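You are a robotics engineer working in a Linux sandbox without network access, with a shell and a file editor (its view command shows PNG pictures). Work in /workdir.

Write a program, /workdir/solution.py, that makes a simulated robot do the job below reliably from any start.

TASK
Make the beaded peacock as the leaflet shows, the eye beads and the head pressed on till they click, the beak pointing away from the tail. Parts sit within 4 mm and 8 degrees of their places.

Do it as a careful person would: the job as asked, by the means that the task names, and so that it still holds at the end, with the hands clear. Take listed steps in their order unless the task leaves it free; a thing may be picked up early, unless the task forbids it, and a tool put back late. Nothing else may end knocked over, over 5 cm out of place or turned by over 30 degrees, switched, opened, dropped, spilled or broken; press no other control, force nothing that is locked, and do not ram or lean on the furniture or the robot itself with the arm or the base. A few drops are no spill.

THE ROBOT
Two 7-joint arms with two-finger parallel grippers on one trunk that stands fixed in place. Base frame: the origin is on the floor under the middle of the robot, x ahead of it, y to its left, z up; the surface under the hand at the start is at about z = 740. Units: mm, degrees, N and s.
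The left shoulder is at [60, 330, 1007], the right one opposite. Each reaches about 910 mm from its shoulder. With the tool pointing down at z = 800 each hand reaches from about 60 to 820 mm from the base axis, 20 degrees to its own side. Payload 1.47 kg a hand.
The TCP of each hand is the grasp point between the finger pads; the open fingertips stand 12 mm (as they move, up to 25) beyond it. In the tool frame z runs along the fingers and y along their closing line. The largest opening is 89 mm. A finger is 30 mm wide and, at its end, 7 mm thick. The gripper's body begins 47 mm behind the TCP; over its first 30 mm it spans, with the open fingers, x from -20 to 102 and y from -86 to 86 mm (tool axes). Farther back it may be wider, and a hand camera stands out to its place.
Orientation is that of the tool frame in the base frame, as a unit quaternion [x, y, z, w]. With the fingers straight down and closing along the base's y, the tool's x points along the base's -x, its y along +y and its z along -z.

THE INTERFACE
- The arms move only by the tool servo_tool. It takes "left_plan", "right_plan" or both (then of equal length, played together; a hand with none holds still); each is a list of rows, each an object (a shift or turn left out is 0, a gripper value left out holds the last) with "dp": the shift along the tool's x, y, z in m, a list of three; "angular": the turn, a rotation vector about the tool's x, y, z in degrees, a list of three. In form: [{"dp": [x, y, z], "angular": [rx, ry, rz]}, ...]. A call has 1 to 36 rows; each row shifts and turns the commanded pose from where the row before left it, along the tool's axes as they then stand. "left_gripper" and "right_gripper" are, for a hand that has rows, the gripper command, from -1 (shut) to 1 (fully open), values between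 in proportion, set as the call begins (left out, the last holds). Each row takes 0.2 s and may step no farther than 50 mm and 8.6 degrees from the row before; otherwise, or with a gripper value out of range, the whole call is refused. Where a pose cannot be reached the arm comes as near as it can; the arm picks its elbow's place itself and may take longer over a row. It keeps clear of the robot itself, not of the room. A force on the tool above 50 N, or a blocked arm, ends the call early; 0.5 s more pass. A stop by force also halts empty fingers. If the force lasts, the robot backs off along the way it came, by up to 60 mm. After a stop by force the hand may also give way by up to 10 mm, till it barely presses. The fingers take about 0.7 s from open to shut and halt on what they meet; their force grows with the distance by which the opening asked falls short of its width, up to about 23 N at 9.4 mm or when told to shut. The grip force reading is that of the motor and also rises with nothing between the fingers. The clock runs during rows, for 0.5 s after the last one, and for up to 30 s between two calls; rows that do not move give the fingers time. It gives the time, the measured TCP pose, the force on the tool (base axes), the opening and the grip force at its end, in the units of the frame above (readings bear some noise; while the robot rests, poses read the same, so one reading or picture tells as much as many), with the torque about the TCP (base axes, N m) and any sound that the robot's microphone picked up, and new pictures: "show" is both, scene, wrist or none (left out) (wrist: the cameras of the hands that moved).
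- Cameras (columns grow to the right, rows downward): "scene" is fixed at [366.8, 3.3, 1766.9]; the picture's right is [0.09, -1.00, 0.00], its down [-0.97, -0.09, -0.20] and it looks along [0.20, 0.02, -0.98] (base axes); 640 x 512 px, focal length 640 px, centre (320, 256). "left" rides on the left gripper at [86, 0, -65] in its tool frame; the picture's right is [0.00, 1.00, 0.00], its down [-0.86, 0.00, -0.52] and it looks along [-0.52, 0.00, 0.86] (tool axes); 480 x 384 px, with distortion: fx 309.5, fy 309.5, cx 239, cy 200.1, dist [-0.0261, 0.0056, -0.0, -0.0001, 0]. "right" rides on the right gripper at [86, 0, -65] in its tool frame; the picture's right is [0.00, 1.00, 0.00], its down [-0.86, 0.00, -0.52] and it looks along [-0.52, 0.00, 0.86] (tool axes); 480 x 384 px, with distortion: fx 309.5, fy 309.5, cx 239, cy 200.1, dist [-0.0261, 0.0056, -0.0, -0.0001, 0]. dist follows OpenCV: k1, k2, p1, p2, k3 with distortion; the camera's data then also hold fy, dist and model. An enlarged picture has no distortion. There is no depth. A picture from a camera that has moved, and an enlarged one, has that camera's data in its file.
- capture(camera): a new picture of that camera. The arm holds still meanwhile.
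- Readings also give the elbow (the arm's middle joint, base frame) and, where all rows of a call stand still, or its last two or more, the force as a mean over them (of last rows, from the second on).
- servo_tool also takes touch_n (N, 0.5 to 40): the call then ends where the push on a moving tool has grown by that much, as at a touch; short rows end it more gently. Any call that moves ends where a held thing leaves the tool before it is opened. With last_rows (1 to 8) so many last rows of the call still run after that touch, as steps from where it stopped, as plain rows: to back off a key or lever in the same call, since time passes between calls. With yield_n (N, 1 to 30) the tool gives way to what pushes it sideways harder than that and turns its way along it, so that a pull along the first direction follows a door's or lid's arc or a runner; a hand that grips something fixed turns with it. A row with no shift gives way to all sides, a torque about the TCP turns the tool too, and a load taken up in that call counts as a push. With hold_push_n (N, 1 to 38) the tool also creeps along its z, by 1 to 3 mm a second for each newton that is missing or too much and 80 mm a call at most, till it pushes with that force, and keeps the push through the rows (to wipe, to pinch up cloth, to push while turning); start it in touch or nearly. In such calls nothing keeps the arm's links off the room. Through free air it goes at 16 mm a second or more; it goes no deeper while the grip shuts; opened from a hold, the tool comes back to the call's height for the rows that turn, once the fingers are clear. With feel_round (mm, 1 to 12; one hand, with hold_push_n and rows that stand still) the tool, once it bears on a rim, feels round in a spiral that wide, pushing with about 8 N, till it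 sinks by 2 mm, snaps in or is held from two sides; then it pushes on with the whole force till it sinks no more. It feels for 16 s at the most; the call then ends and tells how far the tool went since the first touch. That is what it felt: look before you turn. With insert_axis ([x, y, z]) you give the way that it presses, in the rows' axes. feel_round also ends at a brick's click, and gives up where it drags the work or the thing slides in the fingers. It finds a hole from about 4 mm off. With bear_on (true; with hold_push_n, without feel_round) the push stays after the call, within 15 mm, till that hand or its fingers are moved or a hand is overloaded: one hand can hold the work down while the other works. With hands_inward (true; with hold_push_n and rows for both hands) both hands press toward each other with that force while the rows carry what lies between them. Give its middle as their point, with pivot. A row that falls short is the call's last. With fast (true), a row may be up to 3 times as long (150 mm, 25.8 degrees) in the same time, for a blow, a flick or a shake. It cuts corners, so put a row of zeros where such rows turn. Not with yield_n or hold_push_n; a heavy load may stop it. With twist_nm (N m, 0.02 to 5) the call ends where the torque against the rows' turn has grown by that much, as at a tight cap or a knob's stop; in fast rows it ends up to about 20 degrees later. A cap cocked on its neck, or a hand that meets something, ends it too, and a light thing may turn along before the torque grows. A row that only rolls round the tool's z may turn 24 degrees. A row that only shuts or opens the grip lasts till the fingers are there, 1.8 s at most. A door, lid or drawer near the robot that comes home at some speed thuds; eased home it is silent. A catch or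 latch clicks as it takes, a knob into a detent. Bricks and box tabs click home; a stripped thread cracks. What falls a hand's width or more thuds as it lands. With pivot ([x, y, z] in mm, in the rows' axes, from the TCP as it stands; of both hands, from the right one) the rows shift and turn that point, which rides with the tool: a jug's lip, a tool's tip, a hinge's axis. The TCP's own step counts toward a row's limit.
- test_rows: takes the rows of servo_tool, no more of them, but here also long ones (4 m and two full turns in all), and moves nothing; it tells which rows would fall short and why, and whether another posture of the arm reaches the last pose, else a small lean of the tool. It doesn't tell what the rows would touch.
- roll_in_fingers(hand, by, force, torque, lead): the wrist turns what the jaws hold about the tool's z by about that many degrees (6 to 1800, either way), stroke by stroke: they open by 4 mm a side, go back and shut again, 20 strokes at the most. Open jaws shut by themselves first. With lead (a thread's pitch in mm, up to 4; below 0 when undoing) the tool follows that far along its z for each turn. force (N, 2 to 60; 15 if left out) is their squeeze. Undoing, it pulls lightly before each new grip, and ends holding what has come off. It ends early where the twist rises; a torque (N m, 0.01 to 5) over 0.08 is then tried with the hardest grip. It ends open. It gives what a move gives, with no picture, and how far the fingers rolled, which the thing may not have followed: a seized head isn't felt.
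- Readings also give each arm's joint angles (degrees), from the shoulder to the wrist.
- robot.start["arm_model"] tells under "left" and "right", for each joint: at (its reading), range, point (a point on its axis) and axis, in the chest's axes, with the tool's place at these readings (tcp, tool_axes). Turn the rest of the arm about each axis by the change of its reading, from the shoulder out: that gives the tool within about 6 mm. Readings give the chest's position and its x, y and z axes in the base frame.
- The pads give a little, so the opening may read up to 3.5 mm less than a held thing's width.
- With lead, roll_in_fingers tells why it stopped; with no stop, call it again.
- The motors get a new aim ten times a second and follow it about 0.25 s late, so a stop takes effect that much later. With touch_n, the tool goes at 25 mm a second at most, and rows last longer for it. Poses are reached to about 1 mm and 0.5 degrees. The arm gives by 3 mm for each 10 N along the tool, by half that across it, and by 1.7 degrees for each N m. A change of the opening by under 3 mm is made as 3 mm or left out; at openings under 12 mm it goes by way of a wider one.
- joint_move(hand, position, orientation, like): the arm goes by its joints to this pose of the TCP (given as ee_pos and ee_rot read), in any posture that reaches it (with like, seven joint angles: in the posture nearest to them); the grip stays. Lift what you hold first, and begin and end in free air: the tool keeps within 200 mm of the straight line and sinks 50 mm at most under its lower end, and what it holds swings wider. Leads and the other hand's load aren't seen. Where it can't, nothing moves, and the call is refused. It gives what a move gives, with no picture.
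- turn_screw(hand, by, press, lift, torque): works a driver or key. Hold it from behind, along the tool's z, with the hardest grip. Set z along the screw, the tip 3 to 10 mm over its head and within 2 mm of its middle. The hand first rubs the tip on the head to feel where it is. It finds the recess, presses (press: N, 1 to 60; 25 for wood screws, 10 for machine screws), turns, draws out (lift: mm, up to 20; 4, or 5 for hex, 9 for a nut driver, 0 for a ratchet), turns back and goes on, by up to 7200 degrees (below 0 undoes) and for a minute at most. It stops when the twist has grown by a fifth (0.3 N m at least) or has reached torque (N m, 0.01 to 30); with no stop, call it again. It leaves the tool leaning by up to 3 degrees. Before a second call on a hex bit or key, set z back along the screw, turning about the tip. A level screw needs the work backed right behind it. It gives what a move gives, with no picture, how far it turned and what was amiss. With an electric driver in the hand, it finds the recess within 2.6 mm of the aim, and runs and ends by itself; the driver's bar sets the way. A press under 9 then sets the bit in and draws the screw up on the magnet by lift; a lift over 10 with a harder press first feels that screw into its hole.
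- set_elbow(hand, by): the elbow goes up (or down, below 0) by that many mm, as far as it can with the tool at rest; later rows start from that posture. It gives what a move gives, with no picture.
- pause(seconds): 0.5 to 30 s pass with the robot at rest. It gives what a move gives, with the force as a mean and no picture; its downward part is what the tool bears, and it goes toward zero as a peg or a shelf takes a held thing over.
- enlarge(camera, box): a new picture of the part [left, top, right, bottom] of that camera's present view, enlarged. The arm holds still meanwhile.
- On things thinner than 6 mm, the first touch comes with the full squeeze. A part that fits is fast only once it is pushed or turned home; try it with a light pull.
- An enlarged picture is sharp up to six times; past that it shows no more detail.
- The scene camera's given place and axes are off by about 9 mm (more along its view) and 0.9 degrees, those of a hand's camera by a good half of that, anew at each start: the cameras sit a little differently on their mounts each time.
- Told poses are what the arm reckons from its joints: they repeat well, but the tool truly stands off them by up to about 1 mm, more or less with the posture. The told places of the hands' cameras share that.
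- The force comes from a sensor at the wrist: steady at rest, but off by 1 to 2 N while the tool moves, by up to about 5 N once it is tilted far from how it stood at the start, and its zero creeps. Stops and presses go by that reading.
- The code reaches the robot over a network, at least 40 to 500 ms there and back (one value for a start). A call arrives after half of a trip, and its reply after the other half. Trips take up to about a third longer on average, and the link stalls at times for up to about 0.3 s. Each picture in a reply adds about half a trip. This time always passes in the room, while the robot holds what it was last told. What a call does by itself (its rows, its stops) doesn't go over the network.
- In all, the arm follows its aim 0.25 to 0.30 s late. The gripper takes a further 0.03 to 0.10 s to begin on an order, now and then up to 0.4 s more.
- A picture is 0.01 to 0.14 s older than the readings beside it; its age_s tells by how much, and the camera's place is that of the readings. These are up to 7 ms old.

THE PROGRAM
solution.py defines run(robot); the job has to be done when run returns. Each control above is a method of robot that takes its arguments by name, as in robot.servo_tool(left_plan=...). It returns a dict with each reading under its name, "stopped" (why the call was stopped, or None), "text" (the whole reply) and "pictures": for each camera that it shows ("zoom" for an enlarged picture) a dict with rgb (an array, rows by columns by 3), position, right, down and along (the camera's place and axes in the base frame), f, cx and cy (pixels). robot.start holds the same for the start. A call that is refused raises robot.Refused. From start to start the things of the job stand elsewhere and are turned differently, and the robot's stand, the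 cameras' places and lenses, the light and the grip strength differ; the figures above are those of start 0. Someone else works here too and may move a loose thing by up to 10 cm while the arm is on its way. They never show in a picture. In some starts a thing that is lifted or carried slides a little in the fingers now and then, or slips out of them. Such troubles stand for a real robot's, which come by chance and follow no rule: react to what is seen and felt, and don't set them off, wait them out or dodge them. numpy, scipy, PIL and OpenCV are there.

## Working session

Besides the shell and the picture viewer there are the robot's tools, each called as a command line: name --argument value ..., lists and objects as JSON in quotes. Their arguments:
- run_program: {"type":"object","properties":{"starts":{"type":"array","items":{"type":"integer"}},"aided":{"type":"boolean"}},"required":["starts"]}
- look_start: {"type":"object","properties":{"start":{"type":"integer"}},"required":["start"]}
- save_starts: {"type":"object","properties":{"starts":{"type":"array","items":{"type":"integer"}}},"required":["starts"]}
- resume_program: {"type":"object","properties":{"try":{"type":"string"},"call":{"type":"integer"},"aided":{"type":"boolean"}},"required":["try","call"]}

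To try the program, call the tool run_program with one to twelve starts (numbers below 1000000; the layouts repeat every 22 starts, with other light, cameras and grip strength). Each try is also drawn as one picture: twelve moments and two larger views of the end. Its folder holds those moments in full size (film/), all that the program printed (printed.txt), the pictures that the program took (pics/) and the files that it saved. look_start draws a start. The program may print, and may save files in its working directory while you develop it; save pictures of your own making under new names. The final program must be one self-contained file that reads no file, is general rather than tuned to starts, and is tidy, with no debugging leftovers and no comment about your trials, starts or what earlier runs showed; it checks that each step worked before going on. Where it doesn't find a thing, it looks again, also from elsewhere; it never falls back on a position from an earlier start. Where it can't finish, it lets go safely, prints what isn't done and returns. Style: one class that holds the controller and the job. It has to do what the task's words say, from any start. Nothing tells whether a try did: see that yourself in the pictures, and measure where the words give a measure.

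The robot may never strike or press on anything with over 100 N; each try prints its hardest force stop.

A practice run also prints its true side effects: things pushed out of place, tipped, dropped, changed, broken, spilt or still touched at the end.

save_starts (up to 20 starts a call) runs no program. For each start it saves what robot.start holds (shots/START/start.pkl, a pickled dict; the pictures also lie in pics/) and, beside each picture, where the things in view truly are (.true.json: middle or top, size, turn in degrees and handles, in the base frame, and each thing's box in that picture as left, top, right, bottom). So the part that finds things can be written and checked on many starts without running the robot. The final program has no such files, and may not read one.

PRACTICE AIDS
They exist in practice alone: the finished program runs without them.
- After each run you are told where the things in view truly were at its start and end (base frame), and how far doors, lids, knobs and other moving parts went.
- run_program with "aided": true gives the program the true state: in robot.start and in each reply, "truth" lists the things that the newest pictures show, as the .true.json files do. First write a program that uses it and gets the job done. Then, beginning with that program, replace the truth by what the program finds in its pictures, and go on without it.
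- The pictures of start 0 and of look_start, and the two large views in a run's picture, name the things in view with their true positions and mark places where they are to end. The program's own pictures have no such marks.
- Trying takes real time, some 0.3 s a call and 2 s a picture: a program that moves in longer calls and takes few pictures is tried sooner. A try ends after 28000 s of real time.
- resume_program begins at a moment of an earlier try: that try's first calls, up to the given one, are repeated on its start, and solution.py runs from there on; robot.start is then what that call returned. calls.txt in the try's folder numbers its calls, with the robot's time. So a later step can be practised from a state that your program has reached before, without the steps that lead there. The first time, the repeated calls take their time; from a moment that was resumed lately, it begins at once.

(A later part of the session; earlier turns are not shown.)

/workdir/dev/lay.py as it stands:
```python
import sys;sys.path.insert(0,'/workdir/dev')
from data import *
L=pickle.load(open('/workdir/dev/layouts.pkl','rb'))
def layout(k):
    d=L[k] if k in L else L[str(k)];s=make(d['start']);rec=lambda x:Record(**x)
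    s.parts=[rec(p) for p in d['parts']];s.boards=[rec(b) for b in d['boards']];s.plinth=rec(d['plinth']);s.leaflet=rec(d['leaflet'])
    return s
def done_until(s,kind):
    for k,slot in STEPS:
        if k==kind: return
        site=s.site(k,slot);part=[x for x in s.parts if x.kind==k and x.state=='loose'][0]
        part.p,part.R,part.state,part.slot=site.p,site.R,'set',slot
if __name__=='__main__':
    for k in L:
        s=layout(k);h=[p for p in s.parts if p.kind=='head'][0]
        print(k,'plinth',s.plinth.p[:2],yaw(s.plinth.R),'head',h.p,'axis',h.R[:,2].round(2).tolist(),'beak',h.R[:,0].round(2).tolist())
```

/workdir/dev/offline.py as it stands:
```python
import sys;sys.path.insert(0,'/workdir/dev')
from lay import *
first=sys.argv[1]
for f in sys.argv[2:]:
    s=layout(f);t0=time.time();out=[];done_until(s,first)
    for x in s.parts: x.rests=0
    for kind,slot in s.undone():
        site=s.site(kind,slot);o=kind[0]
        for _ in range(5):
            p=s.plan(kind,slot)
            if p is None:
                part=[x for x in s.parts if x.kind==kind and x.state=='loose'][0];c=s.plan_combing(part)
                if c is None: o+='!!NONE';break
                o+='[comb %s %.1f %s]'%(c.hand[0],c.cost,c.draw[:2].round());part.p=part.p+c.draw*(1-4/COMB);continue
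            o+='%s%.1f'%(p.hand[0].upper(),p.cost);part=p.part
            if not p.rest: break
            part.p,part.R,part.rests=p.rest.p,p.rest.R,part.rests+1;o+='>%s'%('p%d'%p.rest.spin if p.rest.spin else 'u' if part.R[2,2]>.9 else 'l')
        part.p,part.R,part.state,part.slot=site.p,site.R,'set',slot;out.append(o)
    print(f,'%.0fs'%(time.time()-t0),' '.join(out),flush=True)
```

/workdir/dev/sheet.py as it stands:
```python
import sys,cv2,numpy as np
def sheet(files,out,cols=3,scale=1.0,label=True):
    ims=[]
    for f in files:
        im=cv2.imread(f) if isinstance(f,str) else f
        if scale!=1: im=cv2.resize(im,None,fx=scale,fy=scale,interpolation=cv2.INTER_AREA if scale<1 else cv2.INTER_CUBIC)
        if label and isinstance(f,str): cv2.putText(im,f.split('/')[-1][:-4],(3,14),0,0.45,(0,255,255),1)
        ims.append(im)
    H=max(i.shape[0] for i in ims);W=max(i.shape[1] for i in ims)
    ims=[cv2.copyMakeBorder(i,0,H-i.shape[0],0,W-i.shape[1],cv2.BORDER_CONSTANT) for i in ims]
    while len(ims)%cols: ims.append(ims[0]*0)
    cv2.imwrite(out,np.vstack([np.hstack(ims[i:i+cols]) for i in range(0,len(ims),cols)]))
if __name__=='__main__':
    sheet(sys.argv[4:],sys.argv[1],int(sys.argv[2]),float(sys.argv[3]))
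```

View /workdir/runs/018_start0/film.png

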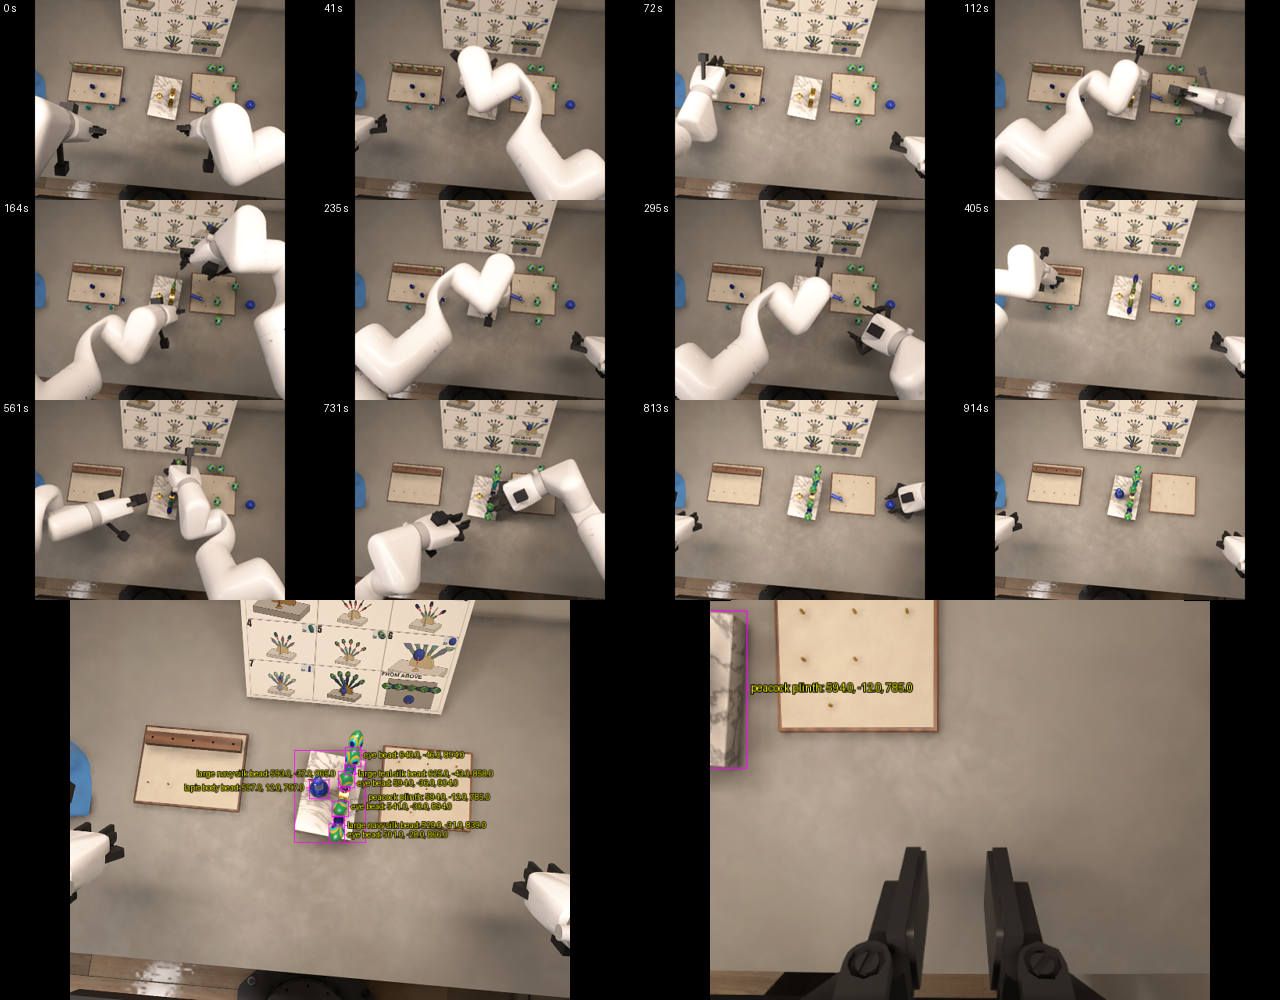

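```bash
cd /workdir; cut -c1-330 runs/018_start0/log.txt | head -70
```

```text
   0     0 survey
  32    55 surveyed ([593.2, -12.0, 740.3], 173.9, 'agree 0.95') missing [] [('body', 594, -360, 761), ('eye', 737, -234, 754), ('eye', 668, -296, 763), ('eye', 743, -198, 753), ('eye', 596, -225, 763), ('eye', 521, -235, 754), ('navy', 568, 157, 757), ('head', 606, -140, 758), ('quill', 681, 240, 799), ('teal', 525, 296, 757), 
  32    55 == plan quill 0 left cost 0.8 [681.6, 323.5, 799.2] up 1.00 slant 60 h 26 w 4.0 gc 0.0 None cpu 3
  36    72 check quill moved [-0.6, -0.0, 0.2] agree 0.61 of 56 o001
  40    79 took opening 4.2 of 4.0 grip 21.0
  44    86 TRAVEL FAILED right [545.0, 77.8, 867.0] at [440.1, -329.1, 1029.9] q [-0.2, -39.6, 0.3, 150.5, 0.3, 42.5, -0.2] want [67.3, 56.0, -11.2, 69.8, -56.1, 86.4, 39.7] None
  46    91 TRAVEL FAILED right [545.0, 77.8, 867.0] at [498.3, -64.3, 896.1] q [51.8, 24.9, 0.2, 146.7, 45.9, -61.0, 1.7] want [67.3, 56.0, -11.2, 69.8, -56.1, 86.4, 39.7] None
  50   106 sight grip [-1.1, -0.1, 1.2] [0.1, -0.1, -0.3] host [-0.7, -0.1, 0.1] plinth [-0.7, -0.1, 0.1] agree [([9, 96, 81], [13, 117, 110]), ([74, 273, 233], [84, 299, 276])] o002
  53   112 push short 0.3 opening 4.2
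  53   112     [0.1 0.0 25.4] F[0.2 0.1 0.2] | [-0.2 -0.0 0.3] F[-0.1 -0.0 0.3]
  57   115 confirm [-0.3, -0.8, 1.6] tilt 1.3  [30, 82] [98, 172] o003
  57   115 == plan quill 4 left cost 0.7 [681.4, 365.6, 799.2] up 1.00 slant 30 h 26 w 4.0 gc 0.0 None cpu 4
  62   128 check quill moved [-0.4, -0.1, 0.2] agree 0.62 of 61 o004
  66   137 took opening 4.2 of 4.0 grip 20.3
  74   150 sight grip [-0.3, 0.1, 0.8] [-0.4, 0.6, -0.1] host [0.9, 0.5, 0.1] plinth [0.9, 0.5, 0.1] agree [([1, 101, 93], [9, 118, 116]), ([208, 205, 254], [265, 268, 302])] o005
  77   155 push short 0.3 opening 4.2
  77   155     [0.0 -0.2 25.5] F[0.0 -0.1 0.0] | [-0.2 -0.3 0.3] F[0.8 0.5 1.9]
  81   158 confirm [-0.4, 0.3, 0.9] tilt 0.8  [17, 130] [48, 150] o006
  81   158 == plan quill 1 left cost 1.0 [681.7, 281.5, 799.1] up 1.00 slant 45 h 26 w 4.0 gc 0.0 None cpu 3
  86   172 check quill moved [-0.6, 0.1, 0.1] agree 0.59 of 44 o007
  90   180 took opening 4.2 of 4.0 grip 20.4
  94   186 TRAVEL FAILED right [499.7, 61.1, 861.5] at [439.8, -329.9, 1029.9] q [1.2, -39.6, -1.2, 150.5, -0.9, 42.4, 0.6] want [73.4, 45.5, -10.7, 95.0, -71.0, 81.7, 71.0] None
  94   186 TRAVEL FAILED right [437.4, 69.5, 910.5] at [439.8, -329.9, 1029.9] q [1.2, -39.6, -1.2, 150.5, -0.9, 42.4, 0.6] want [71.1, 19.6, -4.6, 118.0, -75.5, 65.3, 35.9] None
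  99   195 sight grip [-0.5, -0.5, 0.9] [-0.3, -0.5, -0.1] host [-0.5, -0.5, 0.0] plinth [-0.5, -0.5, 0.0] agree [([4, 91, 88], [11, 109, 110]), ([112, 251, 210], [145, 305, 245])] o008
 102   200 push short 0.1 opening 4.2
 102   200     [-0.6 -0.2 25.0] F[0.1 0.0 -0.0] | [0.1 0.5 0.1] F[1.1 -0.9 0.8]
 106   204 confirm [-0.5, -0.5, 1.2] tilt 1.1  [21, 127] [61, 155] o009
 106   204 == plan quill 3 left cost 1.1 [681.3, 239.5, 799.2] up 1.00 slant 30 h 26 w 4.0 gc 0.0 None cpu 3
 107   209 TRAVEL FAILED right [440.0, -330.0, 1030.0] at [477.3, 34.0, 853.2] q [73.7, 37.4, -8.5, 114.0, -86.4, 78.9, 92.9] want [0.0, -39.5, -0.0, 150.4, -0.0, 42.5, 0.0] None
 112   218 check quill moved [-0.2, 0.1, 0.4] agree 0.52 of 60 o010
 116   226 took opening 4.2 of 4.0 grip 20.4
 125   251 sight grip [-0.2, -0.2, 1.1] [-0.2, 0.3, -0.0] host [0.9, -0.2, 0.1] plinth [0.9, -0.2, 0.1] agree [([1, 93, 77], [9, 114, 117]), ([219, 197, 273], [250, 265, 344])] o011
 128   256 push short -0.4 opening 4.2
 128   256     [0.2 0.3 24.9] F[-0.2 0.1 0.3] | [-0.3 0.4 -0.4] F[0.1 0.0 0.2]
 132   260 confirm [-1.1, 1.7, 2.0] tilt 2.4  [8, 81] [46, 168] o012
 132   260 == plan quill 2 left cost 1.1 [681.2, 197.7, 799.2] up 1.00 slant 15 h 26 w 4.0 gc 0.0 None cpu 3
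 137   273 check quill moved [-0.6, 0.1, 0.3] agree 0.70 of 77 o013
 141   280 took opening 4.2 of 4.0 grip 20.6
 150   295 sight grip [-0.5, 0.7, 0.6] [-0.4, 0.4, 0.3] host [-0.4, 0.1, -0.1] plinth [-0.4, 0.1, -0.1] agree [([5, 104, 97], [29, 124, 116]), ([250, 218, 197], [289, 296, 218])] o014
 153   300 push short 0.4 opening 4.2
 153   300     [-0.3 -0.8 25.4] F[0.1 0.1 0.1] | [-0.2 0.2 0.4] F[-0.8 -0.3 0.5]
 157   303 confirm [-0.1, 0.4, 1.1] tilt 0.5  [28, 122] [75, 150] o015
 157   303 == plan navy 0 left cost 2.1 [579.3, 242.3, 766.2] up 1.00 slant 60 h 0 w 18.5 gc 0.7 None cpu 2
 162   314 check navy moved [-0.1, -0.0, -0.2] agree 0.70 of 67 o016
 166   323 took opening 18.6 of 18.5 grip 23.0
 171   332 TRAVEL FAILED right [504.2, 71.6, 922.9] at [518.0, -140.1, 986.7] q [1.4, 3.8, -4.3, 146.1, -66.3, -46.9, -33.8] want [72.1, 34.0, -8.3, 106.5, -86.2, 79.0, 82.0] None
 174   344 sight grip [0.2, 0.1, 0.3] [0.1, -1.3, 0.4] host [-0.9, 0.1, -0.5] plinth [-0.6, -0.2, 0.0] agree [([33, 16, 20], [54, 37, 25]), ([11, 101, 101], [41, 109, 111]), ([122, 18, 26], [133, 19, 28])] o017
 177   350 push short 0.5 opening 18.6
 177   350     [-0.1 -0.0 53.2] F[0.1 0.2 -0.1] | [-0.2 0.1 0.5] F[-0.1 0.1 0.0]
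 181   353 confirm [-0.8, -0.2, -0.1] tilt 0.6  [55, 71] [66, 76] o018
 181   353 == plan navy 4 left cost 1.7 [568.3, 157.4, 757.3] up 1.00 slant 15 h 0 w 18.5 gc 0.4 None cpu 2
 186   365 check navy moved [0.2, 0.2, 0.0] agree 0.78 of 77 o019
 190   373 took opening 18.2 of 18.5 grip 24.0
 197   384 sight grip [-0.0, 0.3, 0.1] [0.2, -1.3, 0.2] host [-0.2, 0.4, -0.2] plinth [0.8, 0.7, -0.0] agree [([46, 44, 15], [48, 47, 26]), ([77, 109, 122], [113, 115, 136]), ([136, 23, 19], [151, 25, 20])] o020
 200   391 push short -0.6 opening 18.2
 200   391     [0.4 0.4 52.9] F[-0.2 -0.3 0.1] | [0.4 0.1 -0.6] F[-0.2 -0.1 0.5]
 204   394 confirm [0.5, 0.4, -0.6] tilt 0.6  [62, 67] [75, 76] o021
 204   394 == plan navy 2 left cost 1.5 [611.4, 288.3, 766.3] up 1.00 slant 0 h 0 w 18.5 gc 0.2 None cpu 2
 209   405 check navy moved [-0.6, 0.4, 0.1] agree 0.80 of 76 o022
 213   413 took opening 18.2 of 18.5 grip 22.7
 221   430 sight grip [-0.1, 0.1, -0.3] [1.3, -1.2, 0.1] host [-0.5, 0.0, 0.6] plinth [-0.2, -0.1, -0.1] agree [([30, 25, 29], [54, 40, 40]), ([51, 69, 69], [92, 125, 124]), ([186, 56, 57], [264, 72, 74])] o023
 224   436 push short -0.6 opening 18.2
 224   436     [-0.1 -0.2 51.7] F[-0.0 -0.0 0.3] | [0.2 0.8 -0.6] F[-0.1 -0.0 0.7]
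 228   439 confirm [-0.6, -0.5, -0.7] tilt 0.7  [8, 0] [80, 77] o024
 228   439 == plan teal 1 left cost 2.0 [524.6, 295.6, 757.3] up 1.00 slant 30 h 0 w 18.5 gc 0.4 None cpu 1
 235   454 check teal moved [0.4, -0.1, 0.0] agree 0.77 of 73 o025
 239   462 took opening 18.2 of 18.5 grip 22.4
 244   471 TRAVEL FAILED right [462.5, 76.3, 950.4] at [463.3, -129.3, 997.6] q [2.5, -13.3, -1.3, 150.5, -82.8, -31.4, -61.7] want [75.9, 28.9, -6.9, 109.8, -83.2, 83.2, 80.3] None
 250   484 sight grip [0.1, 0.4, -0.1] [-0.2, -0.2, 0.2] host [0.1, -0.5, 0.1] plinth [0.1, -0.4, 0.0] agree [([16, 16, 20, 15], [48, 26, 33, 15]), ([77, 99, 94, 106], [95, 126, 121, 125]), ([47, 16, 8, 69], [58, 20, 13, 82])] o026
 253   490 push short -0.0 opening 18.2
```

```bash
cd /workdir; sed -n '71,200p' runs/018_start0/log.txt | grep -v -e took -e 'check ' | cut -c1-420
```

```text
 253   490     [-0.1 1.0 53.5] F[-0.1 -0.1 0.3] | [-0.4 -0.2 -0.0] F[-0.2 -0.0 0.2]
 257   494 confirm [-0.5, -0.3, -0.6] tilt 0.6  [43, 64] [59, 74] o027
 257   494 == plan teal 3 left cost 1.7 [533.2, 201.2, 757.3] up 1.00 slant 15 h 0 w 18.5 gc 0.4 None cpu 1
 273   525 sight grip [-1.2, -0.9, -0.3] [1.1, -1.2, 0.4] host [0.9, 1.2, -0.6] plinth [0.2, 0.3, 0.0] agree [([20, 34, 35], [62, 40, 40]), ([34, 128, 125], [71, 158, 157]), ([230, 19, 13], [279, 26, 19])] o029
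 276   531 push short 0.3 opening 18.6
 276   531     [0.4 0.5 52.2] F[-0.1 0.0 0.2] | [-0.2 -0.8 0.3] F[-0.6 -1.3 1.0]
 280   534 confirm [0.8, -0.3, -0.3] tilt 0.6  [40, 68] [63, 75] o030
 280   534 == plan eye 0 right cost 2.1 [520.7, -235.2, 753.6] up 0.01 slant 90 h -3 w 27.2 gc 0.4 None cpu 1
 296   562 sight grip [1.7, -0.3, -1.2] [0.0, -1.5, -0.3] host [-1.4, -0.9, -1.1] plinth [-0.3, 0.1, -0.0] agree [([49, 13, 10], [64, 32, 32]), ([17, 36, 37], [17, 55, 55]), ([4, 4, 5], [6, 9, 9])] o032
 307   574 HEARD snap
 308   576 push short 0.0 opening 27.0
 308   576     [-0.8 0.1 18.1] F[-0.4 0.3 0.0] | [-0.3 0.6 3.6] F[-0.3 0.5 1.9] | [0.4 0.5 3.3] F[-0.5 0.7 4.0] | [-0.5 1.4 3.4] F[0.0 0.3 5.5] | [-0.7 1.0 3.2] F[0.4 0.7 7.7] | [-0.8 1.2 3.0] F[0.1 0.7 9.9] | [-1.1 1.6 2.9] F[0.5 0.2 11.2] | [-1.1 1.8 2.7] F[-0.3 -0.6 14.1] | [-1.5 2.0 2.6] F[-0.5 -0.1 15.7] | [-1.4 2.7 1.2] F[-0.5 0.1 17.4]* | [-0.9 1.4 1.5] F[-0.5 0.9 10.0]
 312   579 confirm [-0.7, -0.7, 1.1] tilt 0.5  [24, 74] [45, 88] o033
 312   579 == plan eye 4 right cost 2.2 [596.0, -225.1, 762.8] up -0.02 slant 90 h -3 w 27.2 gc 0.7 None cpu 2
 330   622 sight grip [0.4, 0.2, 0.3] [-0.1, 0.8, 0.8] host [1.6, 0.4, -1.4] plinth [0.8, 0.1, 0.0] agree [([41, 23, 23], [58, 26, 51]), ([12, 58, 8], [15, 67, 33]), ([6, 3, 232], [8, 11, 327])] o035
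 337   629 HEARD snap
 338   631 push short 0.0 opening 26.2
 338   631     [-1.0 0.8 17.1] F[0.2 0.2 -0.1] | [-0.7 0.9 3.2] F[-0.1 0.1 1.4] | [0.4 0.5 2.9] F[-0.2 0.3 5.0] | [0.7 0.7 2.4] F[-0.5 0.2 9.4] | [1.7 0.5 2.1] F[-0.9 -0.2 12.9] | [2.1 0.4 1.2] F[-1.0 0.2 15.1]* | [0.6 0.7 1.3] F[-0.2 0.5 4.2]
 342   635 confirm [0.3, 1.0, 1.7] tilt 0.6  [39, 67] [74, 85] o036
 342   635 == plan eye 1 right cost 3.1 [668.5, -295.7, 762.9] up -0.08 slant 75 h -3 w 27.2 gc 0.7 None cpu 3
 361   676 sight grip [2.3, -0.1, -2.0] [-0.1, 3.4, 0.1] host [-0.7, -0.9, -1.1] plinth [-1.4, -0.4, 0.0] agree [([34, 24, 0], [59, 41, 0]), ([8, 2, 43], [33, 4, 54]), ([51, 19, 0], [67, 25, 0])] o038
 371   687 HEARD snap
 372   689 push short 0.0 opening 26.2
 372   689     [-0.3 0.1 18.2] F[-0.2 0.6 0.2] | [-0.2 -0.3 4.9] F[0.2 0.6 1.8] | [-0.4 0.0 4.6] F[-0.2 0.2 3.9] | [0.1 0.0 4.3] F[0.1 -0.1 6.1] | [-0.4 -0.3 4.0] F[0.2 -0.2 8.5] | [-0.3 -0.9 3.8] F[-0.0 0.4 10.6] | [-0.6 -0.5 3.7] F[0.1 0.4 12.3] | [-0.2 -0.5 3.7] F[-0.2 0.3 14.4] | [-0.1 -0.8 2.7] F[-0.4 0.5 15.8]* | [-0.2 -0.6 2.8] F[0.5 -0.5 9.7]
 376   692 confirm [0.0, 0.5, 0.6] tilt 0.3  [50, 52] [63, 80] o039
 376   692 == plan eye 3 right cost 7.6 [743.0, -198.2, 753.5] up -0.05 slant 75 h -3 w 27.2 gc 3.0 None cpu 3
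 387   717 REFUSED joint_move {'position': [565.0, -99.8, 944.7], 'like': [0.1, 32.2, 3.9, 91.3, 53.9, 88.6, 30.9]} right [2.0, 64.7, 9.0, 41.2, 10.3, 80.2, -115.8] it found no way there; nothing moved
 395   731 sight grip [-1.0, 0.1, 1.9] [-0.4, 1.2, 1.3] host [0.9, 0.7, -1.0] plinth [0.6, 0.1, 0.0] agree [([37, 62, 45], [64, 73, 69]), ([26, 45, 32], [37, 56, 65]), ([0, 0, 96], [0, 0, 111])] o041
 403   739 HEARD snap
 404   741 push short 0.0 opening 26.2
 404   741     [-0.1 0.2 17.0] F[-0.0 0.2 0.1] | [0.1 -0.1 2.4] F[-0.1 0.1 1.8] | [0.2 -0.4 2.2] F[-0.0 0.8 5.7] | [0.6 -0.1 2.0] F[-0.8 0.4 9.0] | [1.1 -0.4 1.5] F[-0.5 0.4 11.9] | [2.3 -0.3 1.0] F[-0.8 0.1 15.5] | [2.3 -0.9 0.2] F[-1.1 0.8 17.7]* | [0.1 0.3 0.4] F[-0.4 1.0 5.9]
 408   745 confirm [0.6, 0.5, 0.9] tilt 0.4  [51, 58] [84, 82] o042
 408   745 == plan eye 2 right cost 3.9 [736.7, -234.1, 753.5] up 0.05 slant 30 h -3 w 27.2 gc 0.7 None cpu 3
 419   768 REFUSED joint_move {'position': [554.3, -46.6, 970.4], 'like': [35.4, 5.4, -0.5, 118.6, -34.7, 37.1, -114.3]} right [28.6, 37.8, -11.7, 99.7, -87.3, 41.3, 125.5] it found no way there; nothing moved
 427   782 sight grip [-1.5, -0.2, 0.4] [1.0, -0.2, -0.5] host [0.4, -0.1, -1.9] plinth [-0.4, -0.0, 0.0] agree [([41, 51, 53], [71, 65, 66]), ([18, 53, 51], [20, 85, 85]), ([64, 26, 25], [73, 32, 31])] o044
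 435   790 HEARD snap
 436   792 push short 0.0 opening 27.0
 436   792     [0.1 -0.6 17.1] F[-0.1 0.3 0.5] | [0.2 -1.1 2.3] F[-0.1 0.0 3.5] | [0.6 -1.6 2.2] F[-0.5 0.2 6.5] | [0.6 -2.0 1.9] F[-0.7 0.1 8.6] | [0.9 -2.9 1.6] F[-0.7 0.3 10.6] | [1.4 -2.9 1.4] F[-0.7 0.3 12.2] | [1.5 -2.7 0.2] F[-0.8 0.3 13.5]* | [0.5 -2.6 0.3] F[-0.4 -0.7 8.0]
 440   796 confirm [1.5, -2.0, 1.2] tilt 1.4  [76, 48] [90, 80] o045
 440   796 == plan body None right cost 1.8 [594.2, -360.4, 761.0] up 1.00 slant 30 h 0 w 37.8 gc 0.4 None cpu 1
 458   833 sight grip [0.3, 0.3, 0.0] [1.5, 1.1, -0.7] host [0.3, -0.3, 0.1] plinth [0.3, -0.3, 0.1] agree [([56, 28, 41], [85, 47, 56]), ([237, 190, 225], [349, 311, 279])] o047
 461   839 push short 0.4 opening 37.6
 461   839     [0.3 -0.7 58.1] F[-0.1 -0.2 0.3] | [0.5 -0.4 0.4] F[0.3 0.1 0.2]
 465   842 confirm [0.3, -0.4, -0.1] tilt 0.2  [69, 97] [83, 107] o048
 465   842 == plan head None right cost 5.7 [605.8, -140.1, 757.7] up 0.00 slant 90 h -8 w 17.1 gc 1.0 None cpu 2
 484   890 sight grip [1.4, 0.6, 0.2] [-0.1, 0.4, 1.0] host [-0.8, 0.3, -0.1] plinth [-0.8, 0.3, -0.1] agree [([75, 59, 86], [124, 110, 126]), ([33, 95, 134], [40, 153, 196])] o050
 493   900 HEARD snap
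 494   902 push short 0.0 opening 16.3
 494   902     [-0.3 -0.3 15.4] F[-0.2 0.1 -0.4] | [0.1 -0.4 10.9] F[-0.3 0.2 0.7] | [-0.2 -0.2 5.9] F[-0.0 -0.5 0.4] | [-0.2 -0.2 5.9] F[-0.6 0.4 2.4] | [-0.1 -0.2 5.7] F[-1.4 2.4 7.3] | [0.1 -0.4 4.7] F[-1.6 3.6 9.7] | [0.2 -0.4 4.3] F[-2.2 4.6 11.7] | [0.0 -0.1 0.2] F[1.0 0.8 8.4]* | [-0.1 -0.1 0.3] F[1.3 -2.1 2.7]
 498   905 confirm [-0.1, -0.3, -0.5] tilt 0.5 roll 0 [56, 51] [165, 163] o051
 501   914 end cpu 87 []
```

```bash
cd /workdir; grep -v -e took -e 'check ' runs/018_start8/log.txt | awk '/plan navy/{f=1} f' | grep -v -e ' confirm' -e 'TRAVEL FAILED.*None$' | cut -c1-520 | sed -n '1,400p' | awk '/plan eye/{g=1} g||/SETBACK|TRAVEL|plan/'
```

```text
 155   273 == plan navy 0 right cost 5.3 [582.0, 247.0, 757.5] up 1.00 slant 60 h 0 w 18.5 gc 0.7 None cpu 5
 165   295 SETBACK navy 0 the hand did not get there
 165   295 SETBACK navy 0 the hand did not get there
 165   295 SETBACK navy 0 the hand did not get there
 171   307 == plan navy 0 left cost 8.6 [653.2, 311.7, 766.4] up 1.00 slant 75 h 0 w 18.5 gc 3.0 None cpu 8
 196   358 == plan navy 4 left cost 1.7 [439.1, 0.7, 757.3] up 1.00 slant 15 h 0 w 18.5 gc 0.4 None cpu 2
 220   394 == plan navy 2 left cost 2.0 [778.9, 248.5, 757.3] up 1.00 slant 15 h 0 w 18.5 gc 0.7 None cpu 2
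 245   442 == plan teal 1 left cost 2.1 [570.7, 190.1, 757.4] up 1.00 slant 45 h 0 w 18.5 gc 0.7 None cpu 1
 268   482 == plan teal 3 left cost 1.5 [689.0, 150.2, 766.5] up 1.00 slant 0 h 0 w 18.5 gc 0.2 None cpu 1
 291   520 == plan eye 0 right cost 2.5 [656.8, -309.7, 762.6] up 0.01 slant 90 h -3 w 27.2 gc 0.7 None cpu 3
 301   539 REFUSED joint_move {'position': [763.4, -57.8, 925.1], 'like': [17.8, 36.9, 0.3, 95.4, -28.9, -1.4, -130.7]} right [4.8, 29.5, -2.8, 101.7, 2.3, 44.5, 61.5] it found no way there; nothing moved
 309   552 sight grip [0.5, -0.0, -1.1] [0.0, 1.0, 0.7] host [-0.8, 0.5, -0.0] plinth [-1.2, 0.3, -0.0] agree [([58, 27, 26], [67, 31, 31]), ([22, 59, 61], [36, 94, 94]), ([0, 13, 17], [0, 32, 31])] o034
 319   562 HEARD snap
 320   563 push short 0.0 opening 26.5
 320   563     [0.8 0.3 17.7] F[-0.0 -0.1 -0.2] | [-0.7 0.4 2.1] F[0.1 0.3 3.1] | [-0.3 1.1 1.9] F[-0.4 0.4 5.5] | [-0.5 1.7 1.8] F[0.0 0.4 6.9] | [-0.8 2.4 1.7] F[-0.1 0.2 9.3] | [-1.9 2.6 1.3] F[-0.0 0.1 11.9] | [-2.0 3.3 1.3] F[-0.1 0.2 13.1] | [-1.9 3.8 1.2] F[-0.4 0.3 14.4] | [-1.8 4.2 0.3] F[0.2 0.2 15.7]* | [-1.5 2.8 0.3] F[0.3 0.4 10.9]
 324   568 == plan eye 4 right cost 2.4 [750.8, -347.2, 762.4] up -0.04 slant 90 h -3 w 27.2 gc 0.7 None cpu 2
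 334   585 REFUSED joint_move {'position': [580.7, -16.7, 923.3], 'like': [7.8, 42.3, 7.3, 76.3, 47.7, 86.1, 26.4]} right [-5.8, 56.6, 5.0, 54.0, 0.0, 71.0, -93.7] it found no way there; nothing moved
 346   606 sight grip [-0.9, 0.7, 0.0] [-0.3, -1.8, -2.1] host [-1.9, 0.1, 2.7] plinth [1.0, 1.0, -0.0] agree [([43, 42, 24, 46], [66, 48, 57, 48]), ([21, 33, 12, 33], [47, 50, 39, 52]), ([0, 0, 56, 0], [0, 0, 66, 0])] o037
 355   614 HEARD snap
 356   616 push short 0.0 opening 26.5
 356   616     [-0.1 0.1 17.7] F[-0.0 0.2 -0.1] | [0.1 0.1 -0.1] F[0.2 -0.0 0.1] | [0.1 -0.2 -1.9] F[0.0 -0.1 0.1] | [0.7 -0.2 -3.3] F[0.2 -0.2 2.5] | [1.3 0.2 -3.3] F[-0.1 -0.3 6.7] | [2.5 0.3 -3.6] F[-0.4 -0.1 10.8] | [3.2 0.3 -4.0] F[-0.6 -0.1 13.0] | [3.9 -0.1 -5.0] F[-0.3 0.2 14.7]* | [1.9 -0.2 -4.8] F[1.6 -1.3 5.0]
 360   619 == plan eye 1 right cost 2.9 [744.5, -234.9, 762.9] up 0.02 slant 75 h -3 w 27.2 gc 0.7 None cpu 3
 380   661 sight grip [1.3, 0.6, -0.3] [-0.0, 3.4, 1.1] host [-1.1, 0.3, -0.0] plinth [-0.9, 0.3, 0.0] agree [([27, 9, 7, 24], [59, 25, 25, 26]), ([6, 12, 10, 34], [32, 14, 14, 61]), ([52, 17, 16, 0], [58, 19, 19, 0])] o040
 391   672 push short 13.7 opening 26.5
 391   672     [-0.3 0.7 18.5] F[0.4 -0.1 0.3] | [-0.5 -0.4 14.0] F[-0.1 -0.0 1.3] | [0.2 0.6 13.9] F[0.2 -0.2 1.7] | [-0.4 0.1 14.1] F[0.1 -0.2 4.1] | [-0.4 -0.0 14.1] F[0.1 -0.4 6.2] | [-0.6 0.1 13.9] F[-0.1 -0.3 7.9] | [-0.4 0.2 13.8] F[-0.0 -0.3 10.0] | [-0.9 -0.1 13.7] F[0.2 -0.5 11.9] | [-0.9 0.0 13.7] F[-0.2 -0.5 13.8] | [-0.6 0.4 13.9] F[-0.1 -0.4 9.3]
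 392   673 SETBACK eye 1 the eye did not go on
 404   689 sight grip [0.0, 0.0, 0.0] [0.0, 0.0, 0.0] host [-2.1, -0.3, -0.1] plinth [0.1, -0.6, 0.0] agree [([43, 8, 8, 38], [63, 30, 30, 54]), ([1, 5, 5, 0], [30, 8, 8, 15]), ([65, 18, 19, 71], [76, 20, 20, 83])] o041
 404   689 SETBACK eye 1 the peacock is not where it was
 404   689 survey
 439   734 surveyed ([689.7, 0.5, 741.2], 168.8, 'agree 0.89') missing [] [('body', 560, -406, 761), ('eye', 798, -349, 754), ('eye', 796, -187, 754), ('head', 625, -266, 758)]
 441   737 REFUSED joint_move {'position': [726.3, -30.5, 941.9], 'like': [42.6, 40.5, -11.8, 78.6, -53.8, 49.0, 90.5]} right [6.4, 28.1, 6.5, 82.5, 30.3, 72.0, -86.1] it found no way there; nothing moved
 451   752 sight grip [0.0, 0.0, 0.0] [0.0, 0.0, 0.0] host [-0.3, -1.0, -0.1] plinth [-1.6, 0.9, 0.0] agree [([45, 28, 24, 27], [66, 43, 42, 41]), ([4, 1, 1, 1], [28, 3, 3, 3]), ([61, 22, 9, 5], [71, 24, 23, 23])] o042
 451   752 SETBACK eye 1 the peacock is not where it was
 451   752 survey
 486   798 surveyed ([689.5, 0.6, 741.2], 168.7, 'agree 0.89') missing [] [('body', 560, -406, 761), ('eye', 797, -349, 754), ('eye', 796, -186, 754), ('head', 624, -266, 758)]
 492   813 == plan eye 1 left cost 2.3 [440.1, 1.0, 754.3] up -0.01 slant 90 h -3 w 27.2 gc 0.7 None cpu 1
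 514   850 sight grip [0.7, -0.4, 1.0] [-0.1, -0.9, 1.5] host [0.5, 0.9, -0.5] plinth [-0.8, -0.6, -0.1] agree [([23, 17, 48, 50], [62, 24, 57, 57]), ([12, 44, 31, 31], [16, 56, 74, 74]), ([9, 0, 119, 123], [12, 0, 174, 174])] o045
 524   859 HEARD snap
 525   861 push short 0.0 opening 26.5
 525   861     [0.5 -0.4 16.8] F[0.2 -0.1 0.0] | [0.1 -0.1 2.1] F[-0.0 -0.0 3.4] | [-0.1 0.0 2.0] F[0.2 -0.1 4.7] | [0.5 0.4 1.8] F[-0.2 -0.0 6.4] | [0.3 0.7 1.8] F[-0.1 0.2 8.3] | [0.2 0.4 1.7] F[0.0 0.2 9.9] | [0.1 0.9 1.5] F[0.2 0.4 11.9] | [0.6 1.4 1.6] F[0.2 0.1 13.6] | [0.7 1.5 0.3] F[-0.2 0.1 14.4]* | [0.2 0.7 0.5] F[0.1 -0.1 9.9]
 529   865 == plan eye 3 right cost 4.7 [797.5, -348.6, 753.7] up -0.02 slant 60 h -3 w 27.2 gc 0.7 None cpu 3
 539   882 REFUSED joint_move {'position': [632.6, -28.3, 946.0], 'like': [8.5, 34.8, 6.5, 82.7, 48.1, 69.3, 47.1]} right [-17.2, 63.3, 12.8, 51.6, 27.7, 62.7, -100.1] it found no way there; nothing moved
 550   899 sight grip [-1.3, 0.6, -0.2] [0.1, -6.0, 0.2] host [0.6, 0.2, -0.5] plinth [0.1, -0.4, 0.2] agree [([47, 61, 50, 56], [71, 64, 68, 68]), ([39, 45, 23, 47], [54, 77, 63, 60]), ([3, 41, 135, 0], [8, 61, 150, 0])] o048
 559   908 HEARD snap
 560   910 push short 0.0 opening 26.8
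 560   910     [-0.5 0.0 17.9] F[0.2 0.2 -0.0] | [0.9 -0.2 2.9] F[-0.2 0.4 1.4] | [0.7 -0.2 2.8] F[-0.1 0.4 4.0] | [1.0 -0.6 2.6] F[-0.4 0.5 7.1] | [1.6 -0.8 2.3] F[-0.8 0.4 9.9] | [2.1 -1.5 2.0] F[-0.5 0.2 11.8] | [3.2 -2.2 1.7] F[-0.6 0.2 14.4] | [3.0 -2.4 0.5] F[-1.1 0.1 16.2]* | [1.2 -0.5 0.6] F[0.1 0.5 7.7]
 564   913 == plan eye 2 right cost 6.9 [796.0, -186.3, 753.6] up -0.16 slant 75 h -3 w 27.2 gc 3.0 None cpu 2
 584   950 sight grip [1.2, -0.5, -1.4] [-0.3, -0.4, -1.1] host [0.5, 0.2, -0.5] plinth [-0.3, 0.4, 0.1] agree [([44, 50, 36, 47], [66, 72, 57, 72]), ([3, 49, 0, 50], [28, 89, 5, 89]), ([12, 18, 141, 17], [41, 25, 190, 24])] o051
 600   966 push short -7.4 opening 26.8
 600   966     [0.8 0.1 17.5] F[0.1 -0.2 0.1] | [1.3 -0.2 12.5] F[-0.3 -0.0 0.9] | [0.7 0.1 12.5] F[-0.1 -0.1 1.2] | [0.9 -0.3 12.4] F[-0.3 -0.3 3.4] | [0.8 -0.2 12.3] F[-0.3 -0.2 5.5] | [1.2 -0.5 12.2] F[-0.3 -0.2 7.8] | [1.6 -0.8 11.9] F[-0.5 -0.2 11.0] | [2.4 -1.1 11.1] F[-0.1 -0.3 11.5] | [2.9 -0.5 8.5] F[1.2 -0.2 11.0] | [4.9 1.6 4.5] F[3.8 -0.4 8.7] | [6.5 2.4 0.6] F[5.1 0.2 7.0] | [7.1 3.0 -3.1] F[5.8 -0.3 5.2] | [7.7 2.9 -4.3] F[6.1 -0.1 5.4] | [8.7 3.4 -7.4] F[5.9 0.2 4.8] | [8.4 3.5 -7.6] F[5.7 -0.1 2.7]
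 601   967 SETBACK eye 2 the eye did not go on
 604   972 REFUSED joint_move {'position': [676.4, -43.6, 945.1], 'like': [8.9, 51.4, -7.5, 84.1, -75.8, -62.1, 48.7]} right [-1.0, 24.6, 11.8, 89.3, 78.7, 63.5, -107.0] it found no way there; nothing moved
 607   977 REFUSED joint_move {'position': [676.4, -43.6, 945.1], 'like': [8.9, 51.4, -7.5, 84.1, -75.8, -62.1, 48.7]} right [0.1, -39.5, -0.1, 150.4, -0.1, 42.6, 0.1] it found no way there; nothing moved
 607   977 SETBACK eye 2 the hand did not get there
 616   990 sight grip [0.0, 0.0, 0.0] [0.0, 0.0, 0.0] host [-0.6, 0.3, -1.0] plinth [0.2, 0.1, 0.1] agree [([54, 14, 20, 8], [77, 75, 61, 72]), ([9, 52, 0, 52], [31, 89, 0, 86]), ([19, 18, 121, 17], [41, 27, 175, 22])] o052
 616   990 SETBACK eye 2 the eye is not to be seen in the fingers
 619   995 REFUSED joint_move {'position': [430.5, 2.2, 884.5], 'like': [37.0, 16.7, 0.0, 108.8, 13.0, 63.9, 46.5]} right [3.8, 27.6, 8.3, 101.1, 92.9, 54.9, -124.2] it found no way there; nothing moved
 627  1008 == plan eye 2 left cost 3.5 [435.3, -2.0, 754.2] up 0.02 slant 90 h -3 w 27.2 gc 0.7 None cpu 2
 638  1026 REFUSED joint_move {'position': [597.3, 41.5, 1082.6], 'like': [-10.7, 31.3, 19.2, 91.9, 79.3, 90.1, -120.5]} left [37.5, 20.7, 2.1, 110.5, 4.3, 59.1, 22.3] it found no way there; nothing moved
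 647  1044 sight grip [0.1, 0.1, 1.6] [-0.1, -1.5, 0.5] host [0.0, 0.2, -0.6] plinth [0.2, 0.9, -0.0] agree [([36, 58, 31], [61, 66, 56]), ([17, 56, 20], [17, 80, 51]), ([0, 26, 75], [0, 39, 89])] o055
 656  1053 HEARD snap
 657  1054 push short 0.0 opening 26.8
 657  1054     [-0.0 0.4 17.2] F[0.0 -0.0 -0.1] | [-1.0 0.4 2.0] F[-0.2 0.0 3.0] | [-1.1 0.7 1.8] F[-0.2 0.1 5.3] | [-1.1 0.1 1.6] F[-0.5 0.2 8.3] | [-1.6 -0.3 1.4] F[-0.2 0.1 10.6] | [-1.3 -0.2 1.3] F[-0.5 0.3 12.5] | [-2.1 -1.1 0.9] F[-0.5 0.3 14.7] | [-2.3 -1.2 0.2] F[-0.1 0.5 16.3]* | [-1.9 -0.3 0.2] F[-0.6 -0.7 8.4]
 661  1058 == plan body None right cost 6.1 [560.3, -406.0, 761.2] up 1.00 slant 0 h 0 w 37.8 gc 0.2 ('rest', [440.0, 0.0, 761.3], 0.0) cpu 6
 677  1099 == plan body None left cost 1.5 [440.6, 0.2, 761.7] up 1.00 slant 30 h 0 w 37.8 gc 0.4 None cpu 1
 689  1119 REFUSED joint_move {'position': [695.2, 31.5, 995.9], 'like': [13.8, 51.0, 3.8, 42.4, 27.1, 84.6, 92.7]} left [39.7, 50.1, 2.2, 43.6, -0.7, 116.5, 2.7] it found no way there; nothing moved
 698  1136 sight grip [0.6, 0.1, -0.4] [-0.0, 3.7, 0.2] host [-0.2, -1.5, 0.1] plinth [-0.2, -1.5, 0.1] agree [([67, 47, 57], [82, 51, 76]), ([235, 95, 85], [329, 133, 112])] o060
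 701  1142 push short 0.3 opening 37.5
 701  1142     [-0.5 -0.5 58.2] F[-0.1 0.4 0.2] | [0.2 -0.3 0.3] F[0.2 0.6 1.6]
 705  1145 == plan head None right cost 5.1 [624.3, -266.3, 758.0] up -0.01 slant 90 h -8 w 17.1 gc 0.4 None cpu 2
 716  1165 REFUSED joint_move {'position': [679.1, 36.4, 1039.6], 'like': [60.8, 55.9, -20.1, 59.2, -74.6, 84.0, 112.3]} right [3.3, 17.9, 3.1, 87.2, -0.9, 76.1, -39.3] it found no way there; nothing moved
 724  1185 sight grip [1.9, 0.3, -0.0] [-0.3, 0.6, -0.6] host [-0.4, 1.2, -0.1] plinth [-0.4, 1.2, -0.1] agree [([80, 79, 80], [136, 107, 109]), ([36, 95, 112], [44, 159, 158])] o063
 736  1197 HEARD snap
 737  1199 push short 0.0 opening 16.8
 737  1199     [0.2 -0.5 15.3] F[0.4 0.2 0.0] | [0.4 0.3 11.1] F[-0.1 0.7 0.9] | [0.4 0.4 7.1] F[0.8 -0.1 -1.9] | [0.5 0.2 6.6] F[0.5 0.3 -0.3] | [0.6 0.3 6.5] F[0.3 2.5 3.1] | [0.6 0.3 6.1] F[-0.7 3.5 5.2] | [0.5 0.4 5.4] F[-1.9 3.6 6.8] | [0.4 0.4 4.9] F[-0.8 2.4 8.5] | [0.4 0.4 4.4] F[-1.2 2.6 10.3] | [0.4 0.5 3.9] F[-2.1 3.9 12.3] | [0.2 0.5 -0.2] F[0.6 0.4 9.9]* | [0.1 0.5 -0.1] F[2.0 -1.4 5.4]
 744  1212 end cpu 122 []
```

```bash
cd /workdir/runs/018_start8; python3 ../../dev/sheet.py ../../v/s.png 1 0.9 o037* o040* o041* o051*; grep -n -B3 -A1 'SETBACK navy' log.txt | cut -c1-250 | head -20
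```

```text
42- 161   287 check navy moved [-0.8, 0.3, -0.1] agree 0.82 of 67 o016
43- 165   295 took opening 18.5 of 18.5 grip 26.4
44- 165   295 TRAVEL FAILED right [787.5, -49.4, 905.4] at [568.7, 247.4, 823.4] q [69.4, 61.2, -17.5, 66.4, -62.7, 45.1, 111.7] want [20.0, 57.3, 0.4, 46.7, 4.0, 56.7, 20.6] None
45: 165   295 SETBACK navy 0 the hand did not get there
46- 165   295 TRAVEL FAILED right [790.0, -57.6, 901.4] at [568.7, 247.4, 823.4] q [69.4, 61.2, -17.5, 66.4, -62.7, 45.1, 111.7] want [4.6, 63.7, 11.7, 44.0, 40.9, 62.9, -35.6] None
47: 165   295 SETBACK navy 0 the hand did not get there
48- 165   295 TRAVEL FAILED right [787.5, -49.4, 905.4] at [568.7, 247.4, 823.4] q [69.4, 61.2, -17.5, 66.4, -62.7, 45.1, 111.7] want [20.0, 57.3, 0.4, 46.7, 4.0, 56.7, 20.6] None
49: 165   295 SETBACK navy 0 the hand did not get there
50- 171   307 check navy moved [-0.4, 0.6, 0.0] agree 0.86 of 70 o017
```

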